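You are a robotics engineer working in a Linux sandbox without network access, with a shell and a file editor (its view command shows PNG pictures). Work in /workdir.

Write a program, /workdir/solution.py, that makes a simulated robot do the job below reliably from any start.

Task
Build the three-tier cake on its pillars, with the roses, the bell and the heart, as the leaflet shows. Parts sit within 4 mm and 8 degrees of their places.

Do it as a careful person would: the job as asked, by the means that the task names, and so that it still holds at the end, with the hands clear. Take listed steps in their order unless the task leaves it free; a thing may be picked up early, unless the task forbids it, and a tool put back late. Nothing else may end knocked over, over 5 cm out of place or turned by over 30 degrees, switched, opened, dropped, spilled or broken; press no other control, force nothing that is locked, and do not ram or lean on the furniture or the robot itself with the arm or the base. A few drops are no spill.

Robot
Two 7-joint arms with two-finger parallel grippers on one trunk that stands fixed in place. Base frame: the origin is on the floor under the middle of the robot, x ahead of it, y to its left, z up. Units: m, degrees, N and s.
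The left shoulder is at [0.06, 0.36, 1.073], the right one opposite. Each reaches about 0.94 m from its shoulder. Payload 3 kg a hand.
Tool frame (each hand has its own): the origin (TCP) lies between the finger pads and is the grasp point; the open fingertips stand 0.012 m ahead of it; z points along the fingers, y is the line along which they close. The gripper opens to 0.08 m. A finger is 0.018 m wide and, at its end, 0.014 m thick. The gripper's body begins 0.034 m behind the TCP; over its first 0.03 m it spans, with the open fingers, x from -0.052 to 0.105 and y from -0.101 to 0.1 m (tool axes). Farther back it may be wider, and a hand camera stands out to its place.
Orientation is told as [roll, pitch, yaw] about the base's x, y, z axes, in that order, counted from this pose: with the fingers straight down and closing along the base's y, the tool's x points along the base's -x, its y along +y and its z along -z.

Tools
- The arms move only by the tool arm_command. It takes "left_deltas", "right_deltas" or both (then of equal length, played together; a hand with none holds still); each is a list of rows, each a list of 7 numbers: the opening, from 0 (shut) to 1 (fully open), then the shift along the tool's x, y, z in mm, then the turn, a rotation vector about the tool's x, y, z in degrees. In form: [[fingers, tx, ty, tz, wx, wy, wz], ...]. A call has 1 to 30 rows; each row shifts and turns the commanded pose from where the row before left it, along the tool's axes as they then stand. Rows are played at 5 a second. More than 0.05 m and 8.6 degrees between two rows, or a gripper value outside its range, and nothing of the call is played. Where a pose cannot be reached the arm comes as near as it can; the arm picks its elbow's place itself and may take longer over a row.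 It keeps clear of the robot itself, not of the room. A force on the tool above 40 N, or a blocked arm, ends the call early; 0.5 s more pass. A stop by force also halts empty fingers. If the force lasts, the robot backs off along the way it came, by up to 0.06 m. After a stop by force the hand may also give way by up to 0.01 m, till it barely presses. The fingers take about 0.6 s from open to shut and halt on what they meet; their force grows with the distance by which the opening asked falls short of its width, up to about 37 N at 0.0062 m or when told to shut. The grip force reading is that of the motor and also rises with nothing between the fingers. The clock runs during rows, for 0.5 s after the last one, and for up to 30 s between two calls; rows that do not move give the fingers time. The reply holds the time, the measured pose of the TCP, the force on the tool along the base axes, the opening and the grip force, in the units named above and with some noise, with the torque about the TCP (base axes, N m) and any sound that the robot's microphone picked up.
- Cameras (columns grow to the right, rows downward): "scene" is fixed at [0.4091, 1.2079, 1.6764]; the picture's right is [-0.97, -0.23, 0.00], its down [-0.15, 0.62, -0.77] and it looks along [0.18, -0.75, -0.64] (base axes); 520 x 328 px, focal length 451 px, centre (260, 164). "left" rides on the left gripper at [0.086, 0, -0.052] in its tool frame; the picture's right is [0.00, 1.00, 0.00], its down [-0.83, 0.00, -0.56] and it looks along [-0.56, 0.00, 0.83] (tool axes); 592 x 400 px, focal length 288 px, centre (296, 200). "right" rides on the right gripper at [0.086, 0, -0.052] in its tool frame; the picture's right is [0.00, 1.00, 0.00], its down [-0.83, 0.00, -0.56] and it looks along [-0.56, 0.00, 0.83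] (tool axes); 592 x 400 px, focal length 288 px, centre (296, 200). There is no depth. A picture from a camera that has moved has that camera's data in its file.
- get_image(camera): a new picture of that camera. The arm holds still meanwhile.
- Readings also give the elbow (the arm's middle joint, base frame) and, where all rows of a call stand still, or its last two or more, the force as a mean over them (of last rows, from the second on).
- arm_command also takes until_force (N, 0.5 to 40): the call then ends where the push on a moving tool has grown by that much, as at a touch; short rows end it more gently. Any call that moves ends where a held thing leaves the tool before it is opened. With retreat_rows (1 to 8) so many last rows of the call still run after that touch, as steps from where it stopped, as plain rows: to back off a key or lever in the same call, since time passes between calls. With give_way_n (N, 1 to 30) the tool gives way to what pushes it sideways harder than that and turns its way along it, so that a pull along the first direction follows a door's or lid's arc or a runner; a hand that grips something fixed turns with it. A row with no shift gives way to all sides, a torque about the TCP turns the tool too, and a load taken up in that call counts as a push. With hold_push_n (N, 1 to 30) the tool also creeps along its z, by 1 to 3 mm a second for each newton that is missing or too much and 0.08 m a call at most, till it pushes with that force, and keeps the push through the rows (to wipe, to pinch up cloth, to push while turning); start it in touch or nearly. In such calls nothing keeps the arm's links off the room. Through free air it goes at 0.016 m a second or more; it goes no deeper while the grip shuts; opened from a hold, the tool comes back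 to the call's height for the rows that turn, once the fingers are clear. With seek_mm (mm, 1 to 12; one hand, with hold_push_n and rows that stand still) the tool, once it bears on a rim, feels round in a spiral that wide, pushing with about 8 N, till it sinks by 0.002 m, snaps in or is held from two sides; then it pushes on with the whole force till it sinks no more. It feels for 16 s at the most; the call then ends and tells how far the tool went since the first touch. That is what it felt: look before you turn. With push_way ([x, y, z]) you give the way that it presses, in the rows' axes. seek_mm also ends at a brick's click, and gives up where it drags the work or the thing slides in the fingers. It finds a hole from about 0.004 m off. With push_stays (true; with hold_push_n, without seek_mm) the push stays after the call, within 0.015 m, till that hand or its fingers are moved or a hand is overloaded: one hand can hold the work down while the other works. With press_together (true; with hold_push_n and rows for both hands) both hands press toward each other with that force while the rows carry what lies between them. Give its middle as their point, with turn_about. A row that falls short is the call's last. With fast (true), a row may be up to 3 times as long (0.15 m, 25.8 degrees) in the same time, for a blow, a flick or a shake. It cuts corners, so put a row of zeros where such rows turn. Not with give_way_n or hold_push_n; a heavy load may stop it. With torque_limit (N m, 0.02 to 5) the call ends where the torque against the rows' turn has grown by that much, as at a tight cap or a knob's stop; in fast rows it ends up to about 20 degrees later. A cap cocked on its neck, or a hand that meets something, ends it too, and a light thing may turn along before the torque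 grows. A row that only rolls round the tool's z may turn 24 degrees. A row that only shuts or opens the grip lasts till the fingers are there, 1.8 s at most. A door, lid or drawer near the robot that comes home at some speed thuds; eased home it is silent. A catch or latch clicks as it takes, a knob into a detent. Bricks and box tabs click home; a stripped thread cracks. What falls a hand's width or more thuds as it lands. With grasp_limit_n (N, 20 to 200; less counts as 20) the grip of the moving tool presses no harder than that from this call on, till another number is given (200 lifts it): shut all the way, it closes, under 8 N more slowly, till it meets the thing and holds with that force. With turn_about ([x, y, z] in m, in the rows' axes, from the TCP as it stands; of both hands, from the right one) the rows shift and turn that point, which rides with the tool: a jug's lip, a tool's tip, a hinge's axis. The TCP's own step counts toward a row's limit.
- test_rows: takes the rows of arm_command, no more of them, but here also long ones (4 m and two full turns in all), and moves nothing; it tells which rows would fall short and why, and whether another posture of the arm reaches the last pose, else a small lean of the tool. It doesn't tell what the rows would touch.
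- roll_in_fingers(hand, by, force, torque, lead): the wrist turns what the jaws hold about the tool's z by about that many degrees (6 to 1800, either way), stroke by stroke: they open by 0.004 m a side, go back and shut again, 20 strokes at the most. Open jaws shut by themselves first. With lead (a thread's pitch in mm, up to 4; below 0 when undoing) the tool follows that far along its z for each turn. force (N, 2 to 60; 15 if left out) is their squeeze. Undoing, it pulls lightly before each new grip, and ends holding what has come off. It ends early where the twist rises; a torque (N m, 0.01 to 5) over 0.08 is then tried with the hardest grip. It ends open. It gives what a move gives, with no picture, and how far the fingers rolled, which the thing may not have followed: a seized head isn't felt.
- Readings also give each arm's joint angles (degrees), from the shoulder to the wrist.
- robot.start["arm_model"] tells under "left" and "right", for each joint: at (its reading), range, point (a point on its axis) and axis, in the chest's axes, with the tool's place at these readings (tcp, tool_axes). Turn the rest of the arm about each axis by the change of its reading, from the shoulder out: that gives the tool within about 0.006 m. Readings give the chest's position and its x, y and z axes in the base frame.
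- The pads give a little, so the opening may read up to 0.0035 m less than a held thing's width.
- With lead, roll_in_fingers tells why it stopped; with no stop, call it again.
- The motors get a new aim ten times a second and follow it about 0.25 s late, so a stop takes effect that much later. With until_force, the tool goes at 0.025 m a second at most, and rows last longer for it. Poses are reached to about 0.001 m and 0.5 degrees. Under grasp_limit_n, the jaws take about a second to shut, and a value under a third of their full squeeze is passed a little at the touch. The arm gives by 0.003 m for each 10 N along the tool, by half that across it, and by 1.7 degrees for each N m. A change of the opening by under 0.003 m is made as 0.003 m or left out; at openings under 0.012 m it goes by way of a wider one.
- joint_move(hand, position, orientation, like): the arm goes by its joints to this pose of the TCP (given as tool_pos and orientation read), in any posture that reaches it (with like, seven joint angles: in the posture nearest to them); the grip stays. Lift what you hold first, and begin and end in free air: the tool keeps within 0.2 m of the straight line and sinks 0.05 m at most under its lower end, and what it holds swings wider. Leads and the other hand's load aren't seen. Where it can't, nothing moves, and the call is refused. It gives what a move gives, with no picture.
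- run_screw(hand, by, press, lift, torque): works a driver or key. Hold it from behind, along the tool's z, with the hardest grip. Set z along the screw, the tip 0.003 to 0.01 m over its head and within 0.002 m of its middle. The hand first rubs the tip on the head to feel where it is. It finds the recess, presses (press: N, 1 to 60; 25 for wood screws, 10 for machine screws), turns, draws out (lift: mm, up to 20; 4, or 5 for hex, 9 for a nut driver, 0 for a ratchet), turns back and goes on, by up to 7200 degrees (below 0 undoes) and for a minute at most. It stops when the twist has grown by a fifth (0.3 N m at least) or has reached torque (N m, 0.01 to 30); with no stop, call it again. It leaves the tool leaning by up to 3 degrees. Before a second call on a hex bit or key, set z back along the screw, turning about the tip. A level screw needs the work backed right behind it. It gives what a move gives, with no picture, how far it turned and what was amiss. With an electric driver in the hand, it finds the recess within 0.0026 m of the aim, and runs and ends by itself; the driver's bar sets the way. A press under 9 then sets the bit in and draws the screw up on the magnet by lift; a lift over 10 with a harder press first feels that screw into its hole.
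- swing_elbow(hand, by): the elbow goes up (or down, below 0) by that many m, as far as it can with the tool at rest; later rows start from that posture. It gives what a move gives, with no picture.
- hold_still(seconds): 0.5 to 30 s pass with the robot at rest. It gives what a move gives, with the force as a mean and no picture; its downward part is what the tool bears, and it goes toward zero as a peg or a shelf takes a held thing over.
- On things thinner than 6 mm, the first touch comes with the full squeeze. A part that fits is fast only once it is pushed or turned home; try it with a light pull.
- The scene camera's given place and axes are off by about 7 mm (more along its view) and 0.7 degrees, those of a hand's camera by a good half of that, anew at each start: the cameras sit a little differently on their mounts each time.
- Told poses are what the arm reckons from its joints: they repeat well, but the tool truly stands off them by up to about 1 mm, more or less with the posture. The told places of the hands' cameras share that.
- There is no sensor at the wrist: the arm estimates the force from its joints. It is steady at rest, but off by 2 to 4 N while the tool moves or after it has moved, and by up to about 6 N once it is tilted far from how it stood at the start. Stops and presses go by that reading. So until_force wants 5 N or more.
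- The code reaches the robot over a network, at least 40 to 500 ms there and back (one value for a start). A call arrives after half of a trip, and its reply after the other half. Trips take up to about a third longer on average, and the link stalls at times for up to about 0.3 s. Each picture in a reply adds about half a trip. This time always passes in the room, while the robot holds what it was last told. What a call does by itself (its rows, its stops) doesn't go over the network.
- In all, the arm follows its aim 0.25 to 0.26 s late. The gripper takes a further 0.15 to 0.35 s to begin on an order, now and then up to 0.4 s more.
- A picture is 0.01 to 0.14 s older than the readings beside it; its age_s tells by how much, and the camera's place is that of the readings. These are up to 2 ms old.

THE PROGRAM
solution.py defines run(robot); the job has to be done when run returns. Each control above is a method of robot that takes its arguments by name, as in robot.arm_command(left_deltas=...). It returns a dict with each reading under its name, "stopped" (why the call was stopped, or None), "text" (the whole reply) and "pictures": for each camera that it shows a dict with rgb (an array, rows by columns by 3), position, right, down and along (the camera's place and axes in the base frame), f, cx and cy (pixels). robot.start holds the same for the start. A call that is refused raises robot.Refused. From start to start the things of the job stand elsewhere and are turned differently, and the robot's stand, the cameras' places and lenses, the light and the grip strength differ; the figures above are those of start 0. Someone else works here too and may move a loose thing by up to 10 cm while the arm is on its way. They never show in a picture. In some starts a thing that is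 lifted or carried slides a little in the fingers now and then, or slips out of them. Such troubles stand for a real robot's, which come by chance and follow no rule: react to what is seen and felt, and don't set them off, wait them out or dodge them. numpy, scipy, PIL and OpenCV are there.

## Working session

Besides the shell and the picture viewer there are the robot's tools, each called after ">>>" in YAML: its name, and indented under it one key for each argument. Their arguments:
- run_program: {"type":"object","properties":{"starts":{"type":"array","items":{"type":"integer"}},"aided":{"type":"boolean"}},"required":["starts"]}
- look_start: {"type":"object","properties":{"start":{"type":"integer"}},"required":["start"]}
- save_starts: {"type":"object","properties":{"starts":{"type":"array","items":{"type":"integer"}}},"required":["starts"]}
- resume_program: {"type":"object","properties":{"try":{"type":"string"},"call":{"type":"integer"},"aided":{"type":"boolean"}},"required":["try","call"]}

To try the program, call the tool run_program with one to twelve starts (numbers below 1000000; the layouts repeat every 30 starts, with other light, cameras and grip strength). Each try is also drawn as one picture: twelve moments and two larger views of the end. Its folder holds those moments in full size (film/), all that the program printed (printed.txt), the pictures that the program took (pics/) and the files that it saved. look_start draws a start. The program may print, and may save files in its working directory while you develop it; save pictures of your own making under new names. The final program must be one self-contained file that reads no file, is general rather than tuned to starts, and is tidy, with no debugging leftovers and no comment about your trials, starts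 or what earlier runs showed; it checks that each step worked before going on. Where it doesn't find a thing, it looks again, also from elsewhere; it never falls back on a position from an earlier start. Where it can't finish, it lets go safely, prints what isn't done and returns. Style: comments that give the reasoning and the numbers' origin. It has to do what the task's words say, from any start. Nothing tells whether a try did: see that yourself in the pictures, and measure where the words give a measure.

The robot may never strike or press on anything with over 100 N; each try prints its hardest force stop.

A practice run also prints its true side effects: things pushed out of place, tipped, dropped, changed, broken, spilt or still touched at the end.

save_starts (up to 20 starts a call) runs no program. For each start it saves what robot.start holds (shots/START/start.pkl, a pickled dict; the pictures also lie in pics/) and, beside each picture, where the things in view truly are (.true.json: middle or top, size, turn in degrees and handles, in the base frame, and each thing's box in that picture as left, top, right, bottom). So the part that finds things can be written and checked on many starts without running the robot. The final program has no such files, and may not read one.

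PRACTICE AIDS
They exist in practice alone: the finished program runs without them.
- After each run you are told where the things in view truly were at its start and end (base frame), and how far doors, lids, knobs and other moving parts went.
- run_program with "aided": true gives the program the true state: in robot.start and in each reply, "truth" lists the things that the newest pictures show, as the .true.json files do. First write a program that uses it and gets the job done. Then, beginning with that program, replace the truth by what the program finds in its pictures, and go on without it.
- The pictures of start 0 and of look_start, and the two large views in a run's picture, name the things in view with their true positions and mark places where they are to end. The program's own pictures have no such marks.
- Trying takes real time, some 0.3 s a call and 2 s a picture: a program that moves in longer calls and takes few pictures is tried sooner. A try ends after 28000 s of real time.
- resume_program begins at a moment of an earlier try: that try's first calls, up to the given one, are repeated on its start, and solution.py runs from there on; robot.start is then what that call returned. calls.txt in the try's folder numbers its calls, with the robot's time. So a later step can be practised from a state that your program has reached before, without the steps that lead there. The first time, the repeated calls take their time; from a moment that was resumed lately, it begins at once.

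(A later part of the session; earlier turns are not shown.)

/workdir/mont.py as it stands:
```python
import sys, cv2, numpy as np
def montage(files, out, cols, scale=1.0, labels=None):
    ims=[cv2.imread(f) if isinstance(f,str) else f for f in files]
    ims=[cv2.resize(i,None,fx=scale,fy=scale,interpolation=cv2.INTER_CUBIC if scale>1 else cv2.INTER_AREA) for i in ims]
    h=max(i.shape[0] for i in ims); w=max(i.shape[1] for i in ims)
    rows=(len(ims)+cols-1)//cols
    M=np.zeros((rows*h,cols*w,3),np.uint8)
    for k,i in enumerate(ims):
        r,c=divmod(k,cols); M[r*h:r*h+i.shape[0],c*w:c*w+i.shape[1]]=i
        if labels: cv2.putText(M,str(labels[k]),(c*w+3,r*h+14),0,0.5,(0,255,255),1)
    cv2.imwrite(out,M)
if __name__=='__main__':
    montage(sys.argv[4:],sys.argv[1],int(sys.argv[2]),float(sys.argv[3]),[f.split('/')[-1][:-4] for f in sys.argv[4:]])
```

View /workdir/v/a.png

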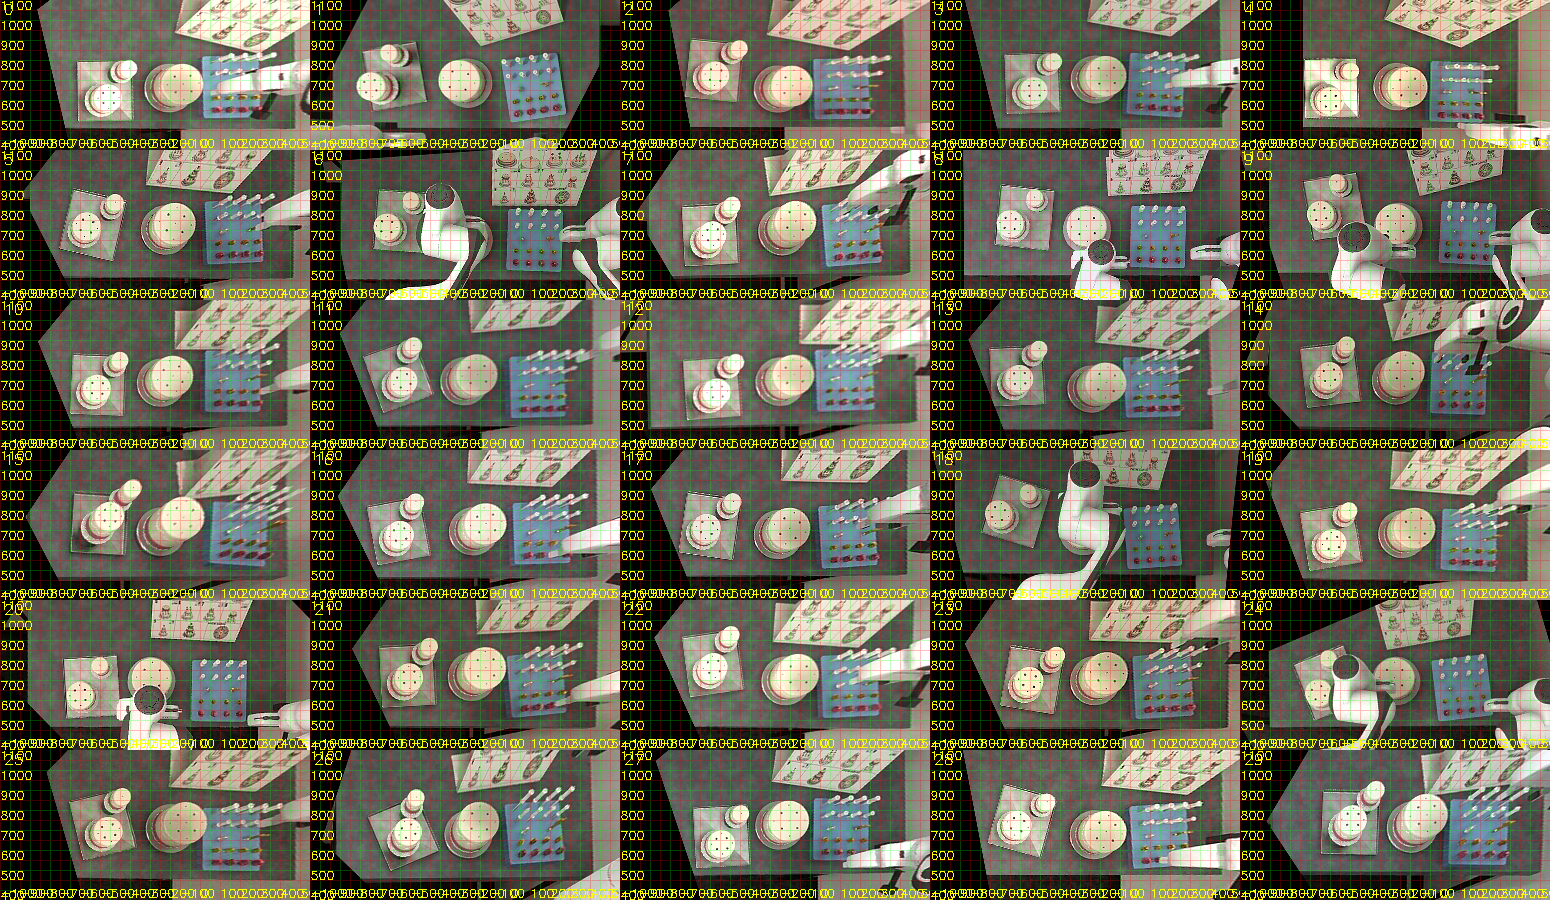

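```bash
cd /workdir && ls && cat lib0.py && cat geo.py && cat t1.py
```

```text
cl0.npy
geo.py
kin.py
lay.pkl
lib0.py
main.py
mont.py
pics
pm.py
runs
shots
side.py
solution.py
start0
t1.py
t2.py
t3.py
t4.py
t5.py
t6.py
v
import numpy as np, cv2, pickle, json
from scipy.spatial.transform import Rotation as Rot
R0=np.diag([-1.,1.,-1.])
def ori(r=0,p=0,y=0): return Rot.from_euler('xyz',[r,p,y],degrees=True).as_matrix()@R0
def rpy(R): return Rot.from_matrix(R@R0).as_euler('xyz',degrees=True)
CAM_P=np.array([0.086,0,-0.052])
class Arm:
    def __init__(s,robot,name):
        s.r=robot; s.n=name; s.take(robot.start); s.cp,s.cR=s.p,s.R; s.open=min(1,robot.start[name+'_width']/0.08)
    def take(s,rep):
        s.rep=rep; s.p=np.array(rep[s.n+'_tool_pos']); s.R=ori(*rep[s.n+'_orientation'])
        s.f=np.array(rep[s.n+'_force']); s.w=rep[s.n+'_width']; s.q=rep[s.n+'_joint angles']
    def rows(s,way,step=0.04,turn=8,opening=None):
        o=s.open if opening is None else opening
        p,R=s.cp,s.cR; out=[]
        for P,Q in way:
            P=np.array(P,float); Q=R if Q is None else Q
            rv=Rot.from_matrix(R.T@Q).as_rotvec(degrees=True)
            n=int(max(1,np.ceil(np.linalg.norm(P-p)/step),np.ceil(np.linalg.norm(rv)/turn)))
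            d=(P-p)/n; dR=Rot.from_rotvec(rv/n,degrees=True).as_matrix()
            for i in range(n):
                out.append([float(o),*map(float,R.T@d*1000),*map(float,rv/n)]); R=R@dR
            p=P
        return out
    def go(s,*way,step=0.04,turn=8,opening=None,**kw):
        rows=s.rows(way,step,turn,opening)
        if opening is not None: s.open=opening
        for i in range(0,len(rows),30):
            rep=s.r.arm_command(**{s.n+'_deltas':rows[i:i+30]},**kw); s.take(rep)
            if rep['stopped']: print('STOP',rep['stopped'][:60]); s.cp,s.cR=s.p,s.R; break
        else:
            s.cp=np.array(way[-1][0],float); s.cR=way[-1][1]
            if np.linalg.norm(s.cp-s.p)>0.006 or np.degrees(Rot.from_matrix(s.cR.T@s.R).magnitude())>3:
                print('SHORT',s.n,s.cp,s.p,s.q); s.cp,s.cR=s.p,s.R
        return rep
    def grip(s,o,n=1,**kw):
        s.open=o
        rep=s.r.arm_command(**{s.n+'_deltas':[[o,0,0,0,0,0,0]]*n},**kw); s.take(rep); return rep
    def test(s,*way):
        rows=s.rows(way,0.3,60)
        return s.r.test_rows(**{s.n+'_deltas':rows})
    def pic(s,name=None,cam=None):
        rep=s.r.get_image(camera=cam or s.n); p=rep['pictures'][cam or s.n]
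        if name: pickle.dump({'pic':p,'rep':{k:v for k,v in rep.items() if k!='pictures'}},open(name+'.pkl','wb'))
        return p
    def cam_to(s,c,R,**kw):
        return s.go((np.array(c)-R@CAM_P,R),**kw)
    def still(s,t=0.6): s.take(s.r.hold_still(seconds=t)); return s.rep
    def st(s,t):
        n=s.n; r=s.rep; print(t,s.p,rpy(s.R).round(1),'F',r.get(n+'_mean force',s.f),'T',r[n+'_wrist_torque'],'w',s.w,r[n+'_grasp_force'],s.q,[l[:60] for l in r['text'].split('\n') if not l.startswith(('left','right','chest','clock','stopped'))])
    def jm(s,p,R,like=None):
        kw={} if like is None else {'like':list(map(float,like))}
        s.take(s.r.joint_move(hand=s.n,position=list(map(float,p)),orientation=list(map(float,rpy(R))),**kw)); s.cp,s.cR=np.array(p,float),R; return s.rep
def axes(z,x):
    z=np.array(z,float); z/=np.linalg.norm(z); x=np.array(x,float); x=x-z*(x@z); x/=np.linalg.norm(x)
    return np.c_[x,np.cross(z,x),z]
def lev(yaw,pitch=0):
    y,p=np.radians([yaw,pitch])
    return axes([np.cos(y)*np.cos(p),np.sin(y)*np.cos(p),-np.sin(p)],[np.sin(y),-np.cos(y),0])
def tr(A,name,k=0):
    t=[t for t in A.rep['truth'] if t['name'].startswith(name)][k]
    return np.array(t['centre']),t['yaw'],t.get('tilt'),t['size'][2]
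def fork(h,p=30):
    h,p=np.radians([h,p]); z=[np.cos(h)*np.cos(p),np.sin(h)*np.cos(p),-np.sin(p)]
    return axes(z,[0,0,1])
def hd(h): return np.array([np.cos(np.radians(h)),np.sin(np.radians(h)),0])
def T(A,i):
    t=A.rep['truth'][i]; return np.array(t['centre']),t['yaw']+90,t['tilt'],t['foot_top_z']
def rot(a): return Rot.from_euler('z',a,degrees=True).as_matrix()
def settle(L,P,R):
    L.go((P,R),step=0.02)
    for i in range(3):
        e=np.array(P)-L.p
        if np.linalg.norm(e[:2])<0.0004: break
        L.go((L.cp+e*[1,1,0],R))
def both(L,R,wl,wr,**kw):
    rl=L.rows(wl,9,999); rr=R.rows(wr,9,999)
    for i in range(0,len(rl),30):
        rep=L.r.arm_command(left_deltas=rl[i:i+30],right_deltas=rr[i:i+30],**kw); L.take(rep); R.take(rep)
        if rep['stopped']: print('STOP',rep['stopped'][:80]); break
    for A,w in ((L,wl),(R,wr)):
        A.cp,A.cR=np.array(w[-1][0]),w[-1][1]
        if rep['stopped'] or np.linalg.norm(A.cp-A.p)>0.005: print('SHORT',A.n,A.cp,A.p,A.q); A.cp,A.cR=A.p,A.R
import numpy as np, cv2, pickle
from scipy.spatial.transform import Rotation as Rot
from scipy.optimize import least_squares
from lib0 import ori
def load(f): return pickle.load(open(f,'rb'))
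def camR(p):
    M=np.array([p['right'],p['down'],p['along']],float).T
    u,s,vt=np.linalg.svd(M); return u@vt
def pose(p,c=np.zeros(6)):
    R=camR(p); return np.array(p['position'])+R@c[:3], R@Rot.from_rotvec(c[3:6]).as_matrix()
OFF=0.5
def proj(p,X,c=np.zeros(6)):
    t,R=pose(p,c); x=(np.atleast_2d(X)-t)@R
    f=p['f']*(1+(c[6] if len(c)>6 else 0))
    return x[:,:2]/x[:,2:]*f+[p['cx']-OFF,p['cy']-OFF]
def back(p,uv,z,c=np.zeros(6)):
    t,R=pose(p,c); uv=np.atleast_2d(uv).astype(float)
    f=p['f']*(1+(c[6] if len(c)>6 else 0))
    d=np.c_[(uv-[p['cx']-OFF,p['cy']-OFF])/f,np.ones(len(uv))]@R.T
    return t+d*((z-t[2])/d[:,2])[:,None]
def holes(rgb):
    g=cv2.cvtColor(rgb,cv2.COLOR_RGB2GRAY).astype(np.float32)
    bg=cv2.morphologyEx(cv2.GaussianBlur(g,(0,0),1),cv2.MORPH_CLOSE,cv2.getStructuringElement(cv2.MORPH_ELLIPSE,(31,31)))
    m=((g<0.62*bg)&(bg>110)).astype(np.uint8)
    n,lab,st,cen=cv2.connectedComponentsWithStats(m)
    out=[]
    for i in range(1,n):
        x,y,w,h,a=st[i]
        if a<5 or a>900 or a<0.55*w*h or x<5 or y<5 or x+w>rgb.shape[1]-5 or y+h>rgb.shape[0]-5: continue
        sl=np.s_[y-5:y+h+5,x-5:x+w+5]; mm=(lab[sl]==i).astype(np.uint8)
        ring=cv2.dilate(mm,np.ones((9,9)))-cv2.dilate(mm,np.ones((5,5)))>0
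        v=g[sl][ring]; col=rgb[sl][ring].mean(0)
        if v.std()>0.08*v.mean() or col[2]>0.92*col[0] or col[1]<0.8*col[0]: continue
        hi=np.median(v); lo=np.percentile(g[sl][mm>0],40)
        wgt=np.clip(((hi-g[sl])/(hi-lo)-0.2)/0.6,0,1)*cv2.dilate(mm,np.ones((3,3)))
        yy,xx=np.mgrid[sl]; out.append([(wgt*xx).sum()/wgt.sum(),(wgt*yy).sum()/wgt.sum(),wgt.sum()])
    return np.array(out).reshape(-1,3)
def ortho(p,c,origin,ex,ey,w,h,res,grid=0.01,maj=5):
    """picture resampled on the plane origin+u*ex+v*ey, u in w, v in h (top row = h[1])"""
    us=np.arange(w[0],w[1],res); vs=np.arange(h[1],h[0],-res)
    U,V=np.meshgrid(us,vs); X=np.array(origin)+U[...,None]*np.array(ex)+V[...,None]*np.array(ey)
    uv=proj(p,X.reshape(-1,3),c).reshape(*U.shape,2).astype(np.float32)
    im=cv2.remap(p['rgb'][...,::-1].copy(),uv[...,0],uv[...,1],cv2.INTER_CUBIC)
    if grid:
        ov=im.copy()
        for k in range(int(np.ceil(w[0]/grid)),int(w[1]/grid)+1):
            x=int(round((k*grid-w[0])/res)); cv2.line(ov,(x,0),(x,im.shape[0]),(0,255,0) if k%maj else (0,0,255),1)
        for k in range(int(np.ceil(h[0]/grid)),int(h[1]/grid)+1):
            y=int(round((h[1]-k*grid)/res)); cv2.line(ov,(0,y),(im.shape[1],y),(0,255,0) if k%maj else (0,0,255),1)
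        im=cv2.addWeighted(im,0.75,ov,0.25,0)
        for k in range(int(np.ceil(w[0]/grid)),int(w[1]/grid)+1):
            if k%maj==0: cv2.putText(im,f'{k*grid*1000:.0f}',(int((k*grid-w[0])/res),im.shape[0]-3),0,0.4,(0,255,255),1)
        for k in range(int(np.ceil(h[0]/grid)),int(h[1]/grid)+1):
            if k%maj==0: cv2.putText(im,f'{k*grid*1000:.0f}',(0,int((h[1]-k*grid)/res)),0,0.4,(0,255,255),1)
    return im
from geo import *
d='runs/004_start0/'
P={n:load(d+n+'.pkl')['pic'] for n in ['b0','b1','m0','t0','m1','x']}
P['s']=load('shots/0/start.pkl')['pictures']['left']
pts=[];obs=[]
for n,p in P.items():
    for u,v,a in holes(p['rgb']):
        X=back(p,[u,v],0.807)[0]
        if X[1]>0.35: X=back(p,[u,v],0.82)[0]
        k=[i for i,q in enumerate(pts) if np.linalg.norm(q-X)<0.012]
        if not k: pts.append(X); k=[len(pts)-1]
        obs.append((n,k[0],u,v,a))
cnt=np.bincount([o[1] for o in obs]); obs=[o for o in obs if cnt[o[1]]>1]
def res(x):
    c=x[:7];X=x[7:].reshape(-1,3)
    return np.concatenate([proj(P[n],X[k],c)[0]-[u,v] for n,k,u,v,a in obs]+[c[:3]/0.01,c[3:6]/0.02,c[6:]/0.02,(X-pts).ravel()*1])
r=least_squares(res,np.r_[np.zeros(7),np.ravel(pts)],loss='soft_l1')
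np.set_printoptions(precision=4,suppress=True,linewidth=150)
c=r.x[:7];X=r.x[7:].reshape(-1,3);print(c,np.degrees(c[3:6]),np.sqrt((r.fun[:2*len(obs)]**2).mean()))
for k in range(len(X)):
    if cnt[k]>1:
        ds=[]
        for n,kk,u,v,a in obs:
            if kk==k:
                q=back(P[n],[[u,v],[u+1,v],[u,v+1]],X[k,2],c); A=np.linalg.norm(np.cross(q[1]-q[0],q[2]-q[0])); ds.append(2000*np.sqrt(a*A/np.pi))
        cc=[0.716,0.183] if X[k,1]<0.35 else [0.647,0.536]
        print(k,cnt[k],X[k],np.linalg.norm(X[k,:2]-cc).round(4),np.round(ds,1))
np.save('cl0.npy',c)
for n in P: print(n,np.array([r.fun[2*i:2*i+2] for i,o in enumerate(obs) if o[0]==n]).mean(0))
```

```bash
cd /workdir && cat kin.py && cat t5.py && cat main.py && cat pm.py && ls runs runs/020_start0 runs/018_start0 && ls shots/0 shots/0/pics
```

```text
import numpy as np,pickle
from scipy.spatial.transform import Rotation as Rot
from scipy.optimize import least_squares
from lib0 import ori,axes
M=pickle.load(open('shots/0/start.pkl','rb'))['arm_model']
CH=np.array([0,0,1.073])
def fk(n,q,pts=False):
    m=M[n]; R=np.eye(3); t=np.zeros(3); P=[]
    for a,p,qi,q0 in zip(m['axis'],m['point'],q,m['at']):
        a=np.array(a);p=np.array(p); P.append(R@p+t+CH)
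        Q=Rot.from_rotvec(a/np.linalg.norm(a)*(qi-q0),degrees=True).as_matrix()
        t=t+R@(p-Q@p); R=R@Q
    A=np.array(m['tool_axes']).T
    if pts: return P
    return R@m['tcp']+t+CH,R@A
def ik(n,p,R,q0,w=1e-4,center=0):
    lo,hi=np.array(M[n]['range']).T
    def f(q):
        a,B=fk(n,q); return np.r_[(a-p)*10,Rot.from_matrix(B.T@R).as_rotvec(),w*(q-q0)/57,center*((q-(lo+hi)/2)/((hi-lo)/2))**4]
    r=least_squares(f,np.clip(q0,lo+1,hi-1),bounds=(lo,hi)); return r.x,np.linalg.norm(r.fun[:6])
def sols(n,p,R,k=25):
    lo,hi=np.array(M[n]['range']).T; out=[]; rng=np.random.default_rng(0)
    for i in range(k):
        q,e=ik(n,np.array(p),R,lo+(hi-lo)*rng.uniform(0.15,0.85,7),0,0.01)
        if e<3e-3 and not any(np.abs(q-o).max()<12 for o in out): out.append(q)
    for q in sorted(out,key=lambda q:-min((q-lo).min(),(hi-q).min())):
        P=fk(n,q,True); print('   ',q.round().astype(int).tolist(),'margin',round(min((q-lo).min(),(hi-q).min())),'elbow',P[3].round(2),'wrist',P[4].round(2))
if __name__=='__main__':
    for s in (1,-1):
        for name,p,z,x in [('pinch',[0.52,0.55,0.776],[1,0,0],[0,s,0]),('mid',[0.65,0.2,0.87],[1,0,0],[0,s,0]),('top',[0.73,0.255,0.95],[0,-1,0],[s,0,0])]:
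            print(name,s); sols('left',p,axes(z,x),14)
from kin import *
from lib0 import fork,hd
def P(c,z,h,d): return np.r_[np.array(c)-d*hd(h)[:2],z]
for name,n,c,z,h,d in [('M pickR','right',[0.53,0.44],0.767,80,0.069),('M placeR','right',[0.765,0.235],0.86,45,0.069),('T pickR','right',[0.595,0.37],0.767,30,0.046),('T placeR','right',[0.765,0.235],0.95,65,0.046),
  ('M pickL','left',[0.53,0.44],0.767,-60,0.069),('M placeL','left',[0.765,0.235],0.86,-95,0.069),('T pickL','left',[0.595,0.37],0.767,-115,0.046),('T placeL','left',[0.765,0.235],0.95,-80,0.046)]:
    print(name); sols(n,P(c,z,h,d),fork(h,40),12)
def run(robot):
    L=Arm(robot,'left'); R=Arm(robot,'right')
    C=np.array([0.716,0.183,0]); cy=3
    def hands(c,z,yaw,back=0,hl=-98,hr=42,d=0.069):
        out=[]
        for h in (hl,hr):
            F=fork(h+yaw,40); p=np.r_[c[:2],z]-d*hd(h+yaw)-back*F[:,2]; out.append((p,F))
        return out
    st=[(C,0.88,cy,0)]
    def path(b,n):
        a=st[0]; st[0]=b
        W=[hands(a[0]+(b[0]-a[0])*k,*(np.array(a[1:])+(np.array(b[1:])-a[1:])*k)) for k in np.linspace(0,1,n+1)[1:]]
        both(L,R,[w[0] for w in W],[w[1] for w in W])
    path((C,0.85,cy,0),5)
    for dx,dy,da in [(0,0,0),(2,0,0),(0,3,0),(-4,0,0),(0,-5,0),(0,0,3),(0,0,5),(0,0,7)]:
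        c=C+[dx/1000,dy/1000,0]
        path((c,0.85,cy+da,0),2); a=tr(L,'middle')
        path((c,0.836,cy+da,0),7); print((dx,dy,da),a[:3],tr(L,'middle')[:3],L.f.round(),R.f.round())
        path((c,0.85,cy+da,0),4)
    path((C,0.85,cy,0),2); path((C,0.836,cy,0),7); path((C,0.836,cy,0.12),12); print(tr(L,'middle')); L.pic('e'); R.pic('er')
import sys,pickle,cv2
from mont import montage
def load(f): return pickle.load(open(f,'rb'))['pic']
if __name__=='__main__':
    out,cols,sc,d=sys.argv[1],int(sys.argv[2]),float(sys.argv[3]),sys.argv[4]
    montage([load(f'{d}/{n}.pkl')['rgb'][::-1,::-1,::-1].copy() for n in sys.argv[5:]],out,cols,sc,sys.argv[5:])
runs:
003_start0
004_start0
005_start0
006_start0
007_start1
008_start0
009_start2
009_start3
009_start4
009_start5
009_start6
009_start7
010_start0
011_start0
012_start0
013_start0
014_start0
015_start0
016_start0
017_start0
018_start0
019_start0
020_start0
021_start0

runs/018_start0:
calls.txt
e.pkl
film
film.png
foam.pkl
h3.pkl
h4.pkl
h5.pkl
h6.pkl
pics
printed.txt
solution.py

runs/020_start0:
a.pkl
ar.pkl
b.pkl
br.pkl
c.pkl
calls.txt
cr.pkl
d.pkl
dr.pkl
film
film.png
pics
printed.txt
solution.py
shots/0:
pics
start.pkl

shots/0/pics:
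000_left.json
000_left.png
000_left.true.json
000_right.json
000_right.png
000_right.true.json
000_scene.json
000_scene.png
000_scene.true.json
```

View /workdir/start0/pics/000_scene.png

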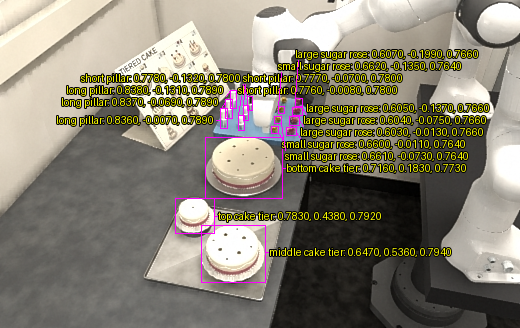

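```bash
cd /workdir && ls runs/004_start0 runs/008_start0 && python3 pm.py v/a.png 3 1 runs/004_start0 b0 b1 m0 t0 m1 x && python3 pm.py v/b.png 3 1 runs/018_start0 foam h3 h4 h5 h6 e; cat runs/004_start0/solution.py | tail -25; cat runs/018_start0/solution.py | tail -75
```

```text
runs/004_start0:
b0.pkl
b1.pkl
b2.pkl
calls.txt
film
film.png
m0.pkl
m1.pkl
m2.pkl
m3.pkl
m4.pkl
pics
printed.txt
r0.pkl
r1.pkl
r2.pkl
r3.pkl
r4.pkl
r5.pkl
r6.pkl
r7.pkl
solution.py
t0.pkl
x.pkl

runs/008_start0:
bell0.pkl
bell1.pkl
bell2.pkl
bell3.pkl
bell4.pkl
c0.pkl
c1.pkl
c2.pkl
calls.txt
film
film.png
heart0.pkl
heart1.pkl
heart2.pkl
heart3.pkl
heart4.pkl
long0.pkl
long1.pkl
long2.pkl
long3.pkl
long4.pkl
pics
printed.txt
rose0.pkl
rose1.pkl
rose2.pkl
rose3.pkl
rose4.pkl
short0.pkl
short1.pkl
short2.pkl
short3.pkl
short4.pkl
small0.pkl
small1.pkl
small2.pkl
small3.pkl
small4.pkl
solution.py
        return p
    def cam_to(s,c,R,**kw):
        return s.go((np.array(c)-R@CAM_P,R),**kw)
def run(robot):
    L=Arm(robot,'left'); R=Arm(robot,'right')
    def look(A,c,o,name):
        rep=A.cam_to(c,ori(*o)); p=A.pic(name); print(name,A.p,rpy(A.R).round(1),A.q,p['position'])
    look(L,[0.66,0.20,1.0],(0,20,0),'b0')
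    look(L,[0.60,0.19,0.95],(0,0,0),'b1')
    look(L,[0.60,0.52,0.98],(0,15,0),'m0')
    look(L,[0.72,0.44,0.96],(0,15,0),'t0')
    look(L,[0.42,0.53,0.92],(0,-50,0),'m1')
    look(L,[0.42,0.53,0.79],(0,-58,0),'m2')
    look(L,[0.44,0.53,0.755],(0,-62,0),'m3')
    look(L,[0.44,0.42,0.755],(0,-62,0),'m4')
    look(L,[0.44,0.2,0.79],(0,-58,0),'b2')
    look(L,[0.40,0.4,1.0],(0,-30,0),'x')
    look(R,[0.42,-0.1,0.95],(0,-40,0),'r0')
    look(R,[0.47,-0.1,0.80],(0,-56,0),'r1')
    look(R,[0.50,-0.05,0.78],(0,-56,0),'r2')
    look(R,[0.52,-0.1,0.88],(0,-30,0),'r3')
    look(R,[0.62,-0.1,0.88],(0,-30,0),'r4')
    look(R,[0.62,-0.1,0.83],(0,-50,0),'r5')
    look(R,[0.62,-0.1,0.98],(0,20,0),'r6')
    R.grip(0,4); R.pic('r7'); print(R.rep['text'])
            d=(P-p)/n; dR=Rot.from_rotvec(rv/n,degrees=True).as_matrix()
            for i in range(n):
                out.append([float(o),*map(float,R.T@d*1000),*map(float,rv/n)]); R=R@dR
            p=P
        return out
    def go(s,*way,step=0.04,turn=8,opening=None,**kw):
        rows=s.rows(way,step,turn,opening)
        if opening is not None: s.open=opening
        for i in range(0,len(rows),30):
            rep=s.r.arm_command(**{s.n+'_deltas':rows[i:i+30]},**kw); s.take(rep)
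            if rep['stopped']: print('STOP',rep['stopped'][:60]); s.cp,s.cR=s.p,s.R; break
        else:
            s.cp=np.array(way[-1][0],float); s.cR=way[-1][1]
            if np.linalg.norm(s.cp-s.p)>0.006 or np.degrees(Rot.from_matrix(s.cR.T@s.R).magnitude())>3:
                print('SHORT',s.n,s.cp,s.p,s.q); s.cp,s.cR=s.p,s.R
        return rep
    def grip(s,o,n=1,**kw):
        s.open=o
        rep=s.r.arm_command(**{s.n+'_deltas':[[o,0,0,0,0,0,0]]*n},**kw); s.take(rep); return rep
    def test(s,*way):
        rows=s.rows(way,0.3,60)
        return s.r.test_rows(**{s.n+'_deltas':rows})
    def pic(s,name=None,cam=None):
        rep=s.r.get_image(camera=cam or s.n); p=rep['pictures'][cam or s.n]
        if name: pickle.dump({'pic':p,'rep':{k:v for k,v in rep.items() if k!='pictures'}},open(name+'.pkl','wb'))
        return p
    def cam_to(s,c,R,**kw):
        return s.go((np.array(c)-R@CAM_P,R),**kw)
    def still(s,t=0.6): s.take(s.r.hold_still(seconds=t)); return s.rep
    def st(s,t):
        n=s.n; r=s.rep; print(t,s.p,rpy(s.R).round(1),'F',r.get(n+'_mean force',s.f),'T',r[n+'_wrist_torque'],'w',s.w,r[n+'_grasp_force'],s.q,[l[:60] for l in r['text'].split('\n') if not l.startswith(('left','right','chest','clock','stopped'))])
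    def jm(s,p,R,like=None):
        kw={} if like is None else {'like':list(map(float,like))}
        s.take(s.r.joint_move(hand=s.n,position=list(map(float,p)),orientation=list(map(float,rpy(R))),**kw)); s.cp,s.cR=np.array(p,float),R; return s.rep
def axes(z,x):
    z=np.array(z,float); z/=np.linalg.norm(z); x=np.array(x,float); x=x-z*(x@z); x/=np.linalg.norm(x)
    return np.c_[x,np.cross(z,x),z]
def lev(yaw,pitch=0):
    y,p=np.radians([yaw,pitch])
    return axes([np.cos(y)*np.cos(p),np.sin(y)*np.cos(p),-np.sin(p)],[np.sin(y),-np.cos(y),0])
def tr(A,name,k=0):
    t=[t for t in A.rep['truth'] if t['name'].startswith(name)][k]
    return np.array(t['centre']),t['yaw'],t.get('tilt'),t['size'][2]
def fork(h,p=30):
    h,p=np.radians([h,p]); z=[np.cos(h)*np.cos(p),np.sin(h)*np.cos(p),-np.sin(p)]
    return axes(z,[0,0,1])
def hd(h): return np.array([np.cos(np.radians(h)),np.sin(np.radians(h)),0])
def T(A,i):
    t=A.rep['truth'][i]; return np.array(t['centre']),t['yaw'],t['tilt'],t['foot_top_z']
def rot(a): return Rot.from_euler('z',a,degrees=True).as_matrix()
def settle(L,P,R):
    L.go((P,R),step=0.02)
    for i in range(3):
        e=np.array(P)-L.p
        if np.linalg.norm(e[:2])<0.0004: break
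        L.go((L.cp+e*[1,1,0],R))
def run(robot):
    L=Arm(robot,'left'); R=Arm(robot,'right')
    R.go(([0.35,-0.45,1.1],ori()))
    print([t['name'][:7] for t in L.rep['truth']])
    c=T(L,7)[0]; Y=ori(0,0,0)
    L.go(([c[0],c[1],0.9],Y),opening=0.6); L.go(([c[0],c[1],0.779],Y),step=0.02); L.grip(0,1,grasp_limit_n=20)
    L.go(([0.47,0.015,0.779],Y),step=0.008); L.st('drag'); print(T(L,7),T(L,3),T(L,6),T(L,14))
    L.grip(0.6); L.go(([0.47,0.015,0.9],Y)); print(T(L,7)); L.go(([0.55,-0.02,0.98],Y)); L.pic('foam')
    C,cy,_,_=T(L,0); M,my,_,_=T(L,1)
    for i,z,op,H in [(3,0.779,0.6,C+rot(cy+90)@[-0.072,0,0]),(6,0.818,0.5,C+rot(cy+90)@[0.036,0.036,0]),(4,0.777,0.5,M+rot(my+90)@[-0.0475,0,0]),(5,0.802,0.5,M+rot(my+90)@[0.0235,0.0235,0])]:
        c,yaw,_,_=T(L,i); Y=ori(0,0,yaw+90); top=0.807 if i in(3,6) else 0.821
        L.go(([c[0],c[1],0.93],Y),opening=op); settle(L,[c[0],c[1],z+0.04],Y); L.go(([c[0],c[1],z],Y),step=0.01); L.grip(0,1,grasp_limit_n=20)
        L.go(([c[0],c[1],z+0.03],Y),step=0.01); L.go(([c[0],c[1],0.96],Y)); L.go(([H[0],H[1],0.96],Y))
        off=T(L,i)[0]-L.p; print('held',i,off.round(4),T(L,i),L.w)
        zt=top+(z-0.744)
        settle(L,[H[0]-off[0],H[1]-off[1],zt+0.004],Y); L.pic('h%d'%i)
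        L.go((L.cp-[0,0,0.075],Y),step=0.005,until_force=6); print(' in',L.p[2]-zt,L.f,T(L,i),H.round(4))
        L.grip(op); L.go((L.cp+[0,0,0.06],Y),step=0.02); print(' left',T(L,i),T(L,0),T(L,1)); L.go(([*L.cp[:2],0.96],Y))
    L.pic('e')
```

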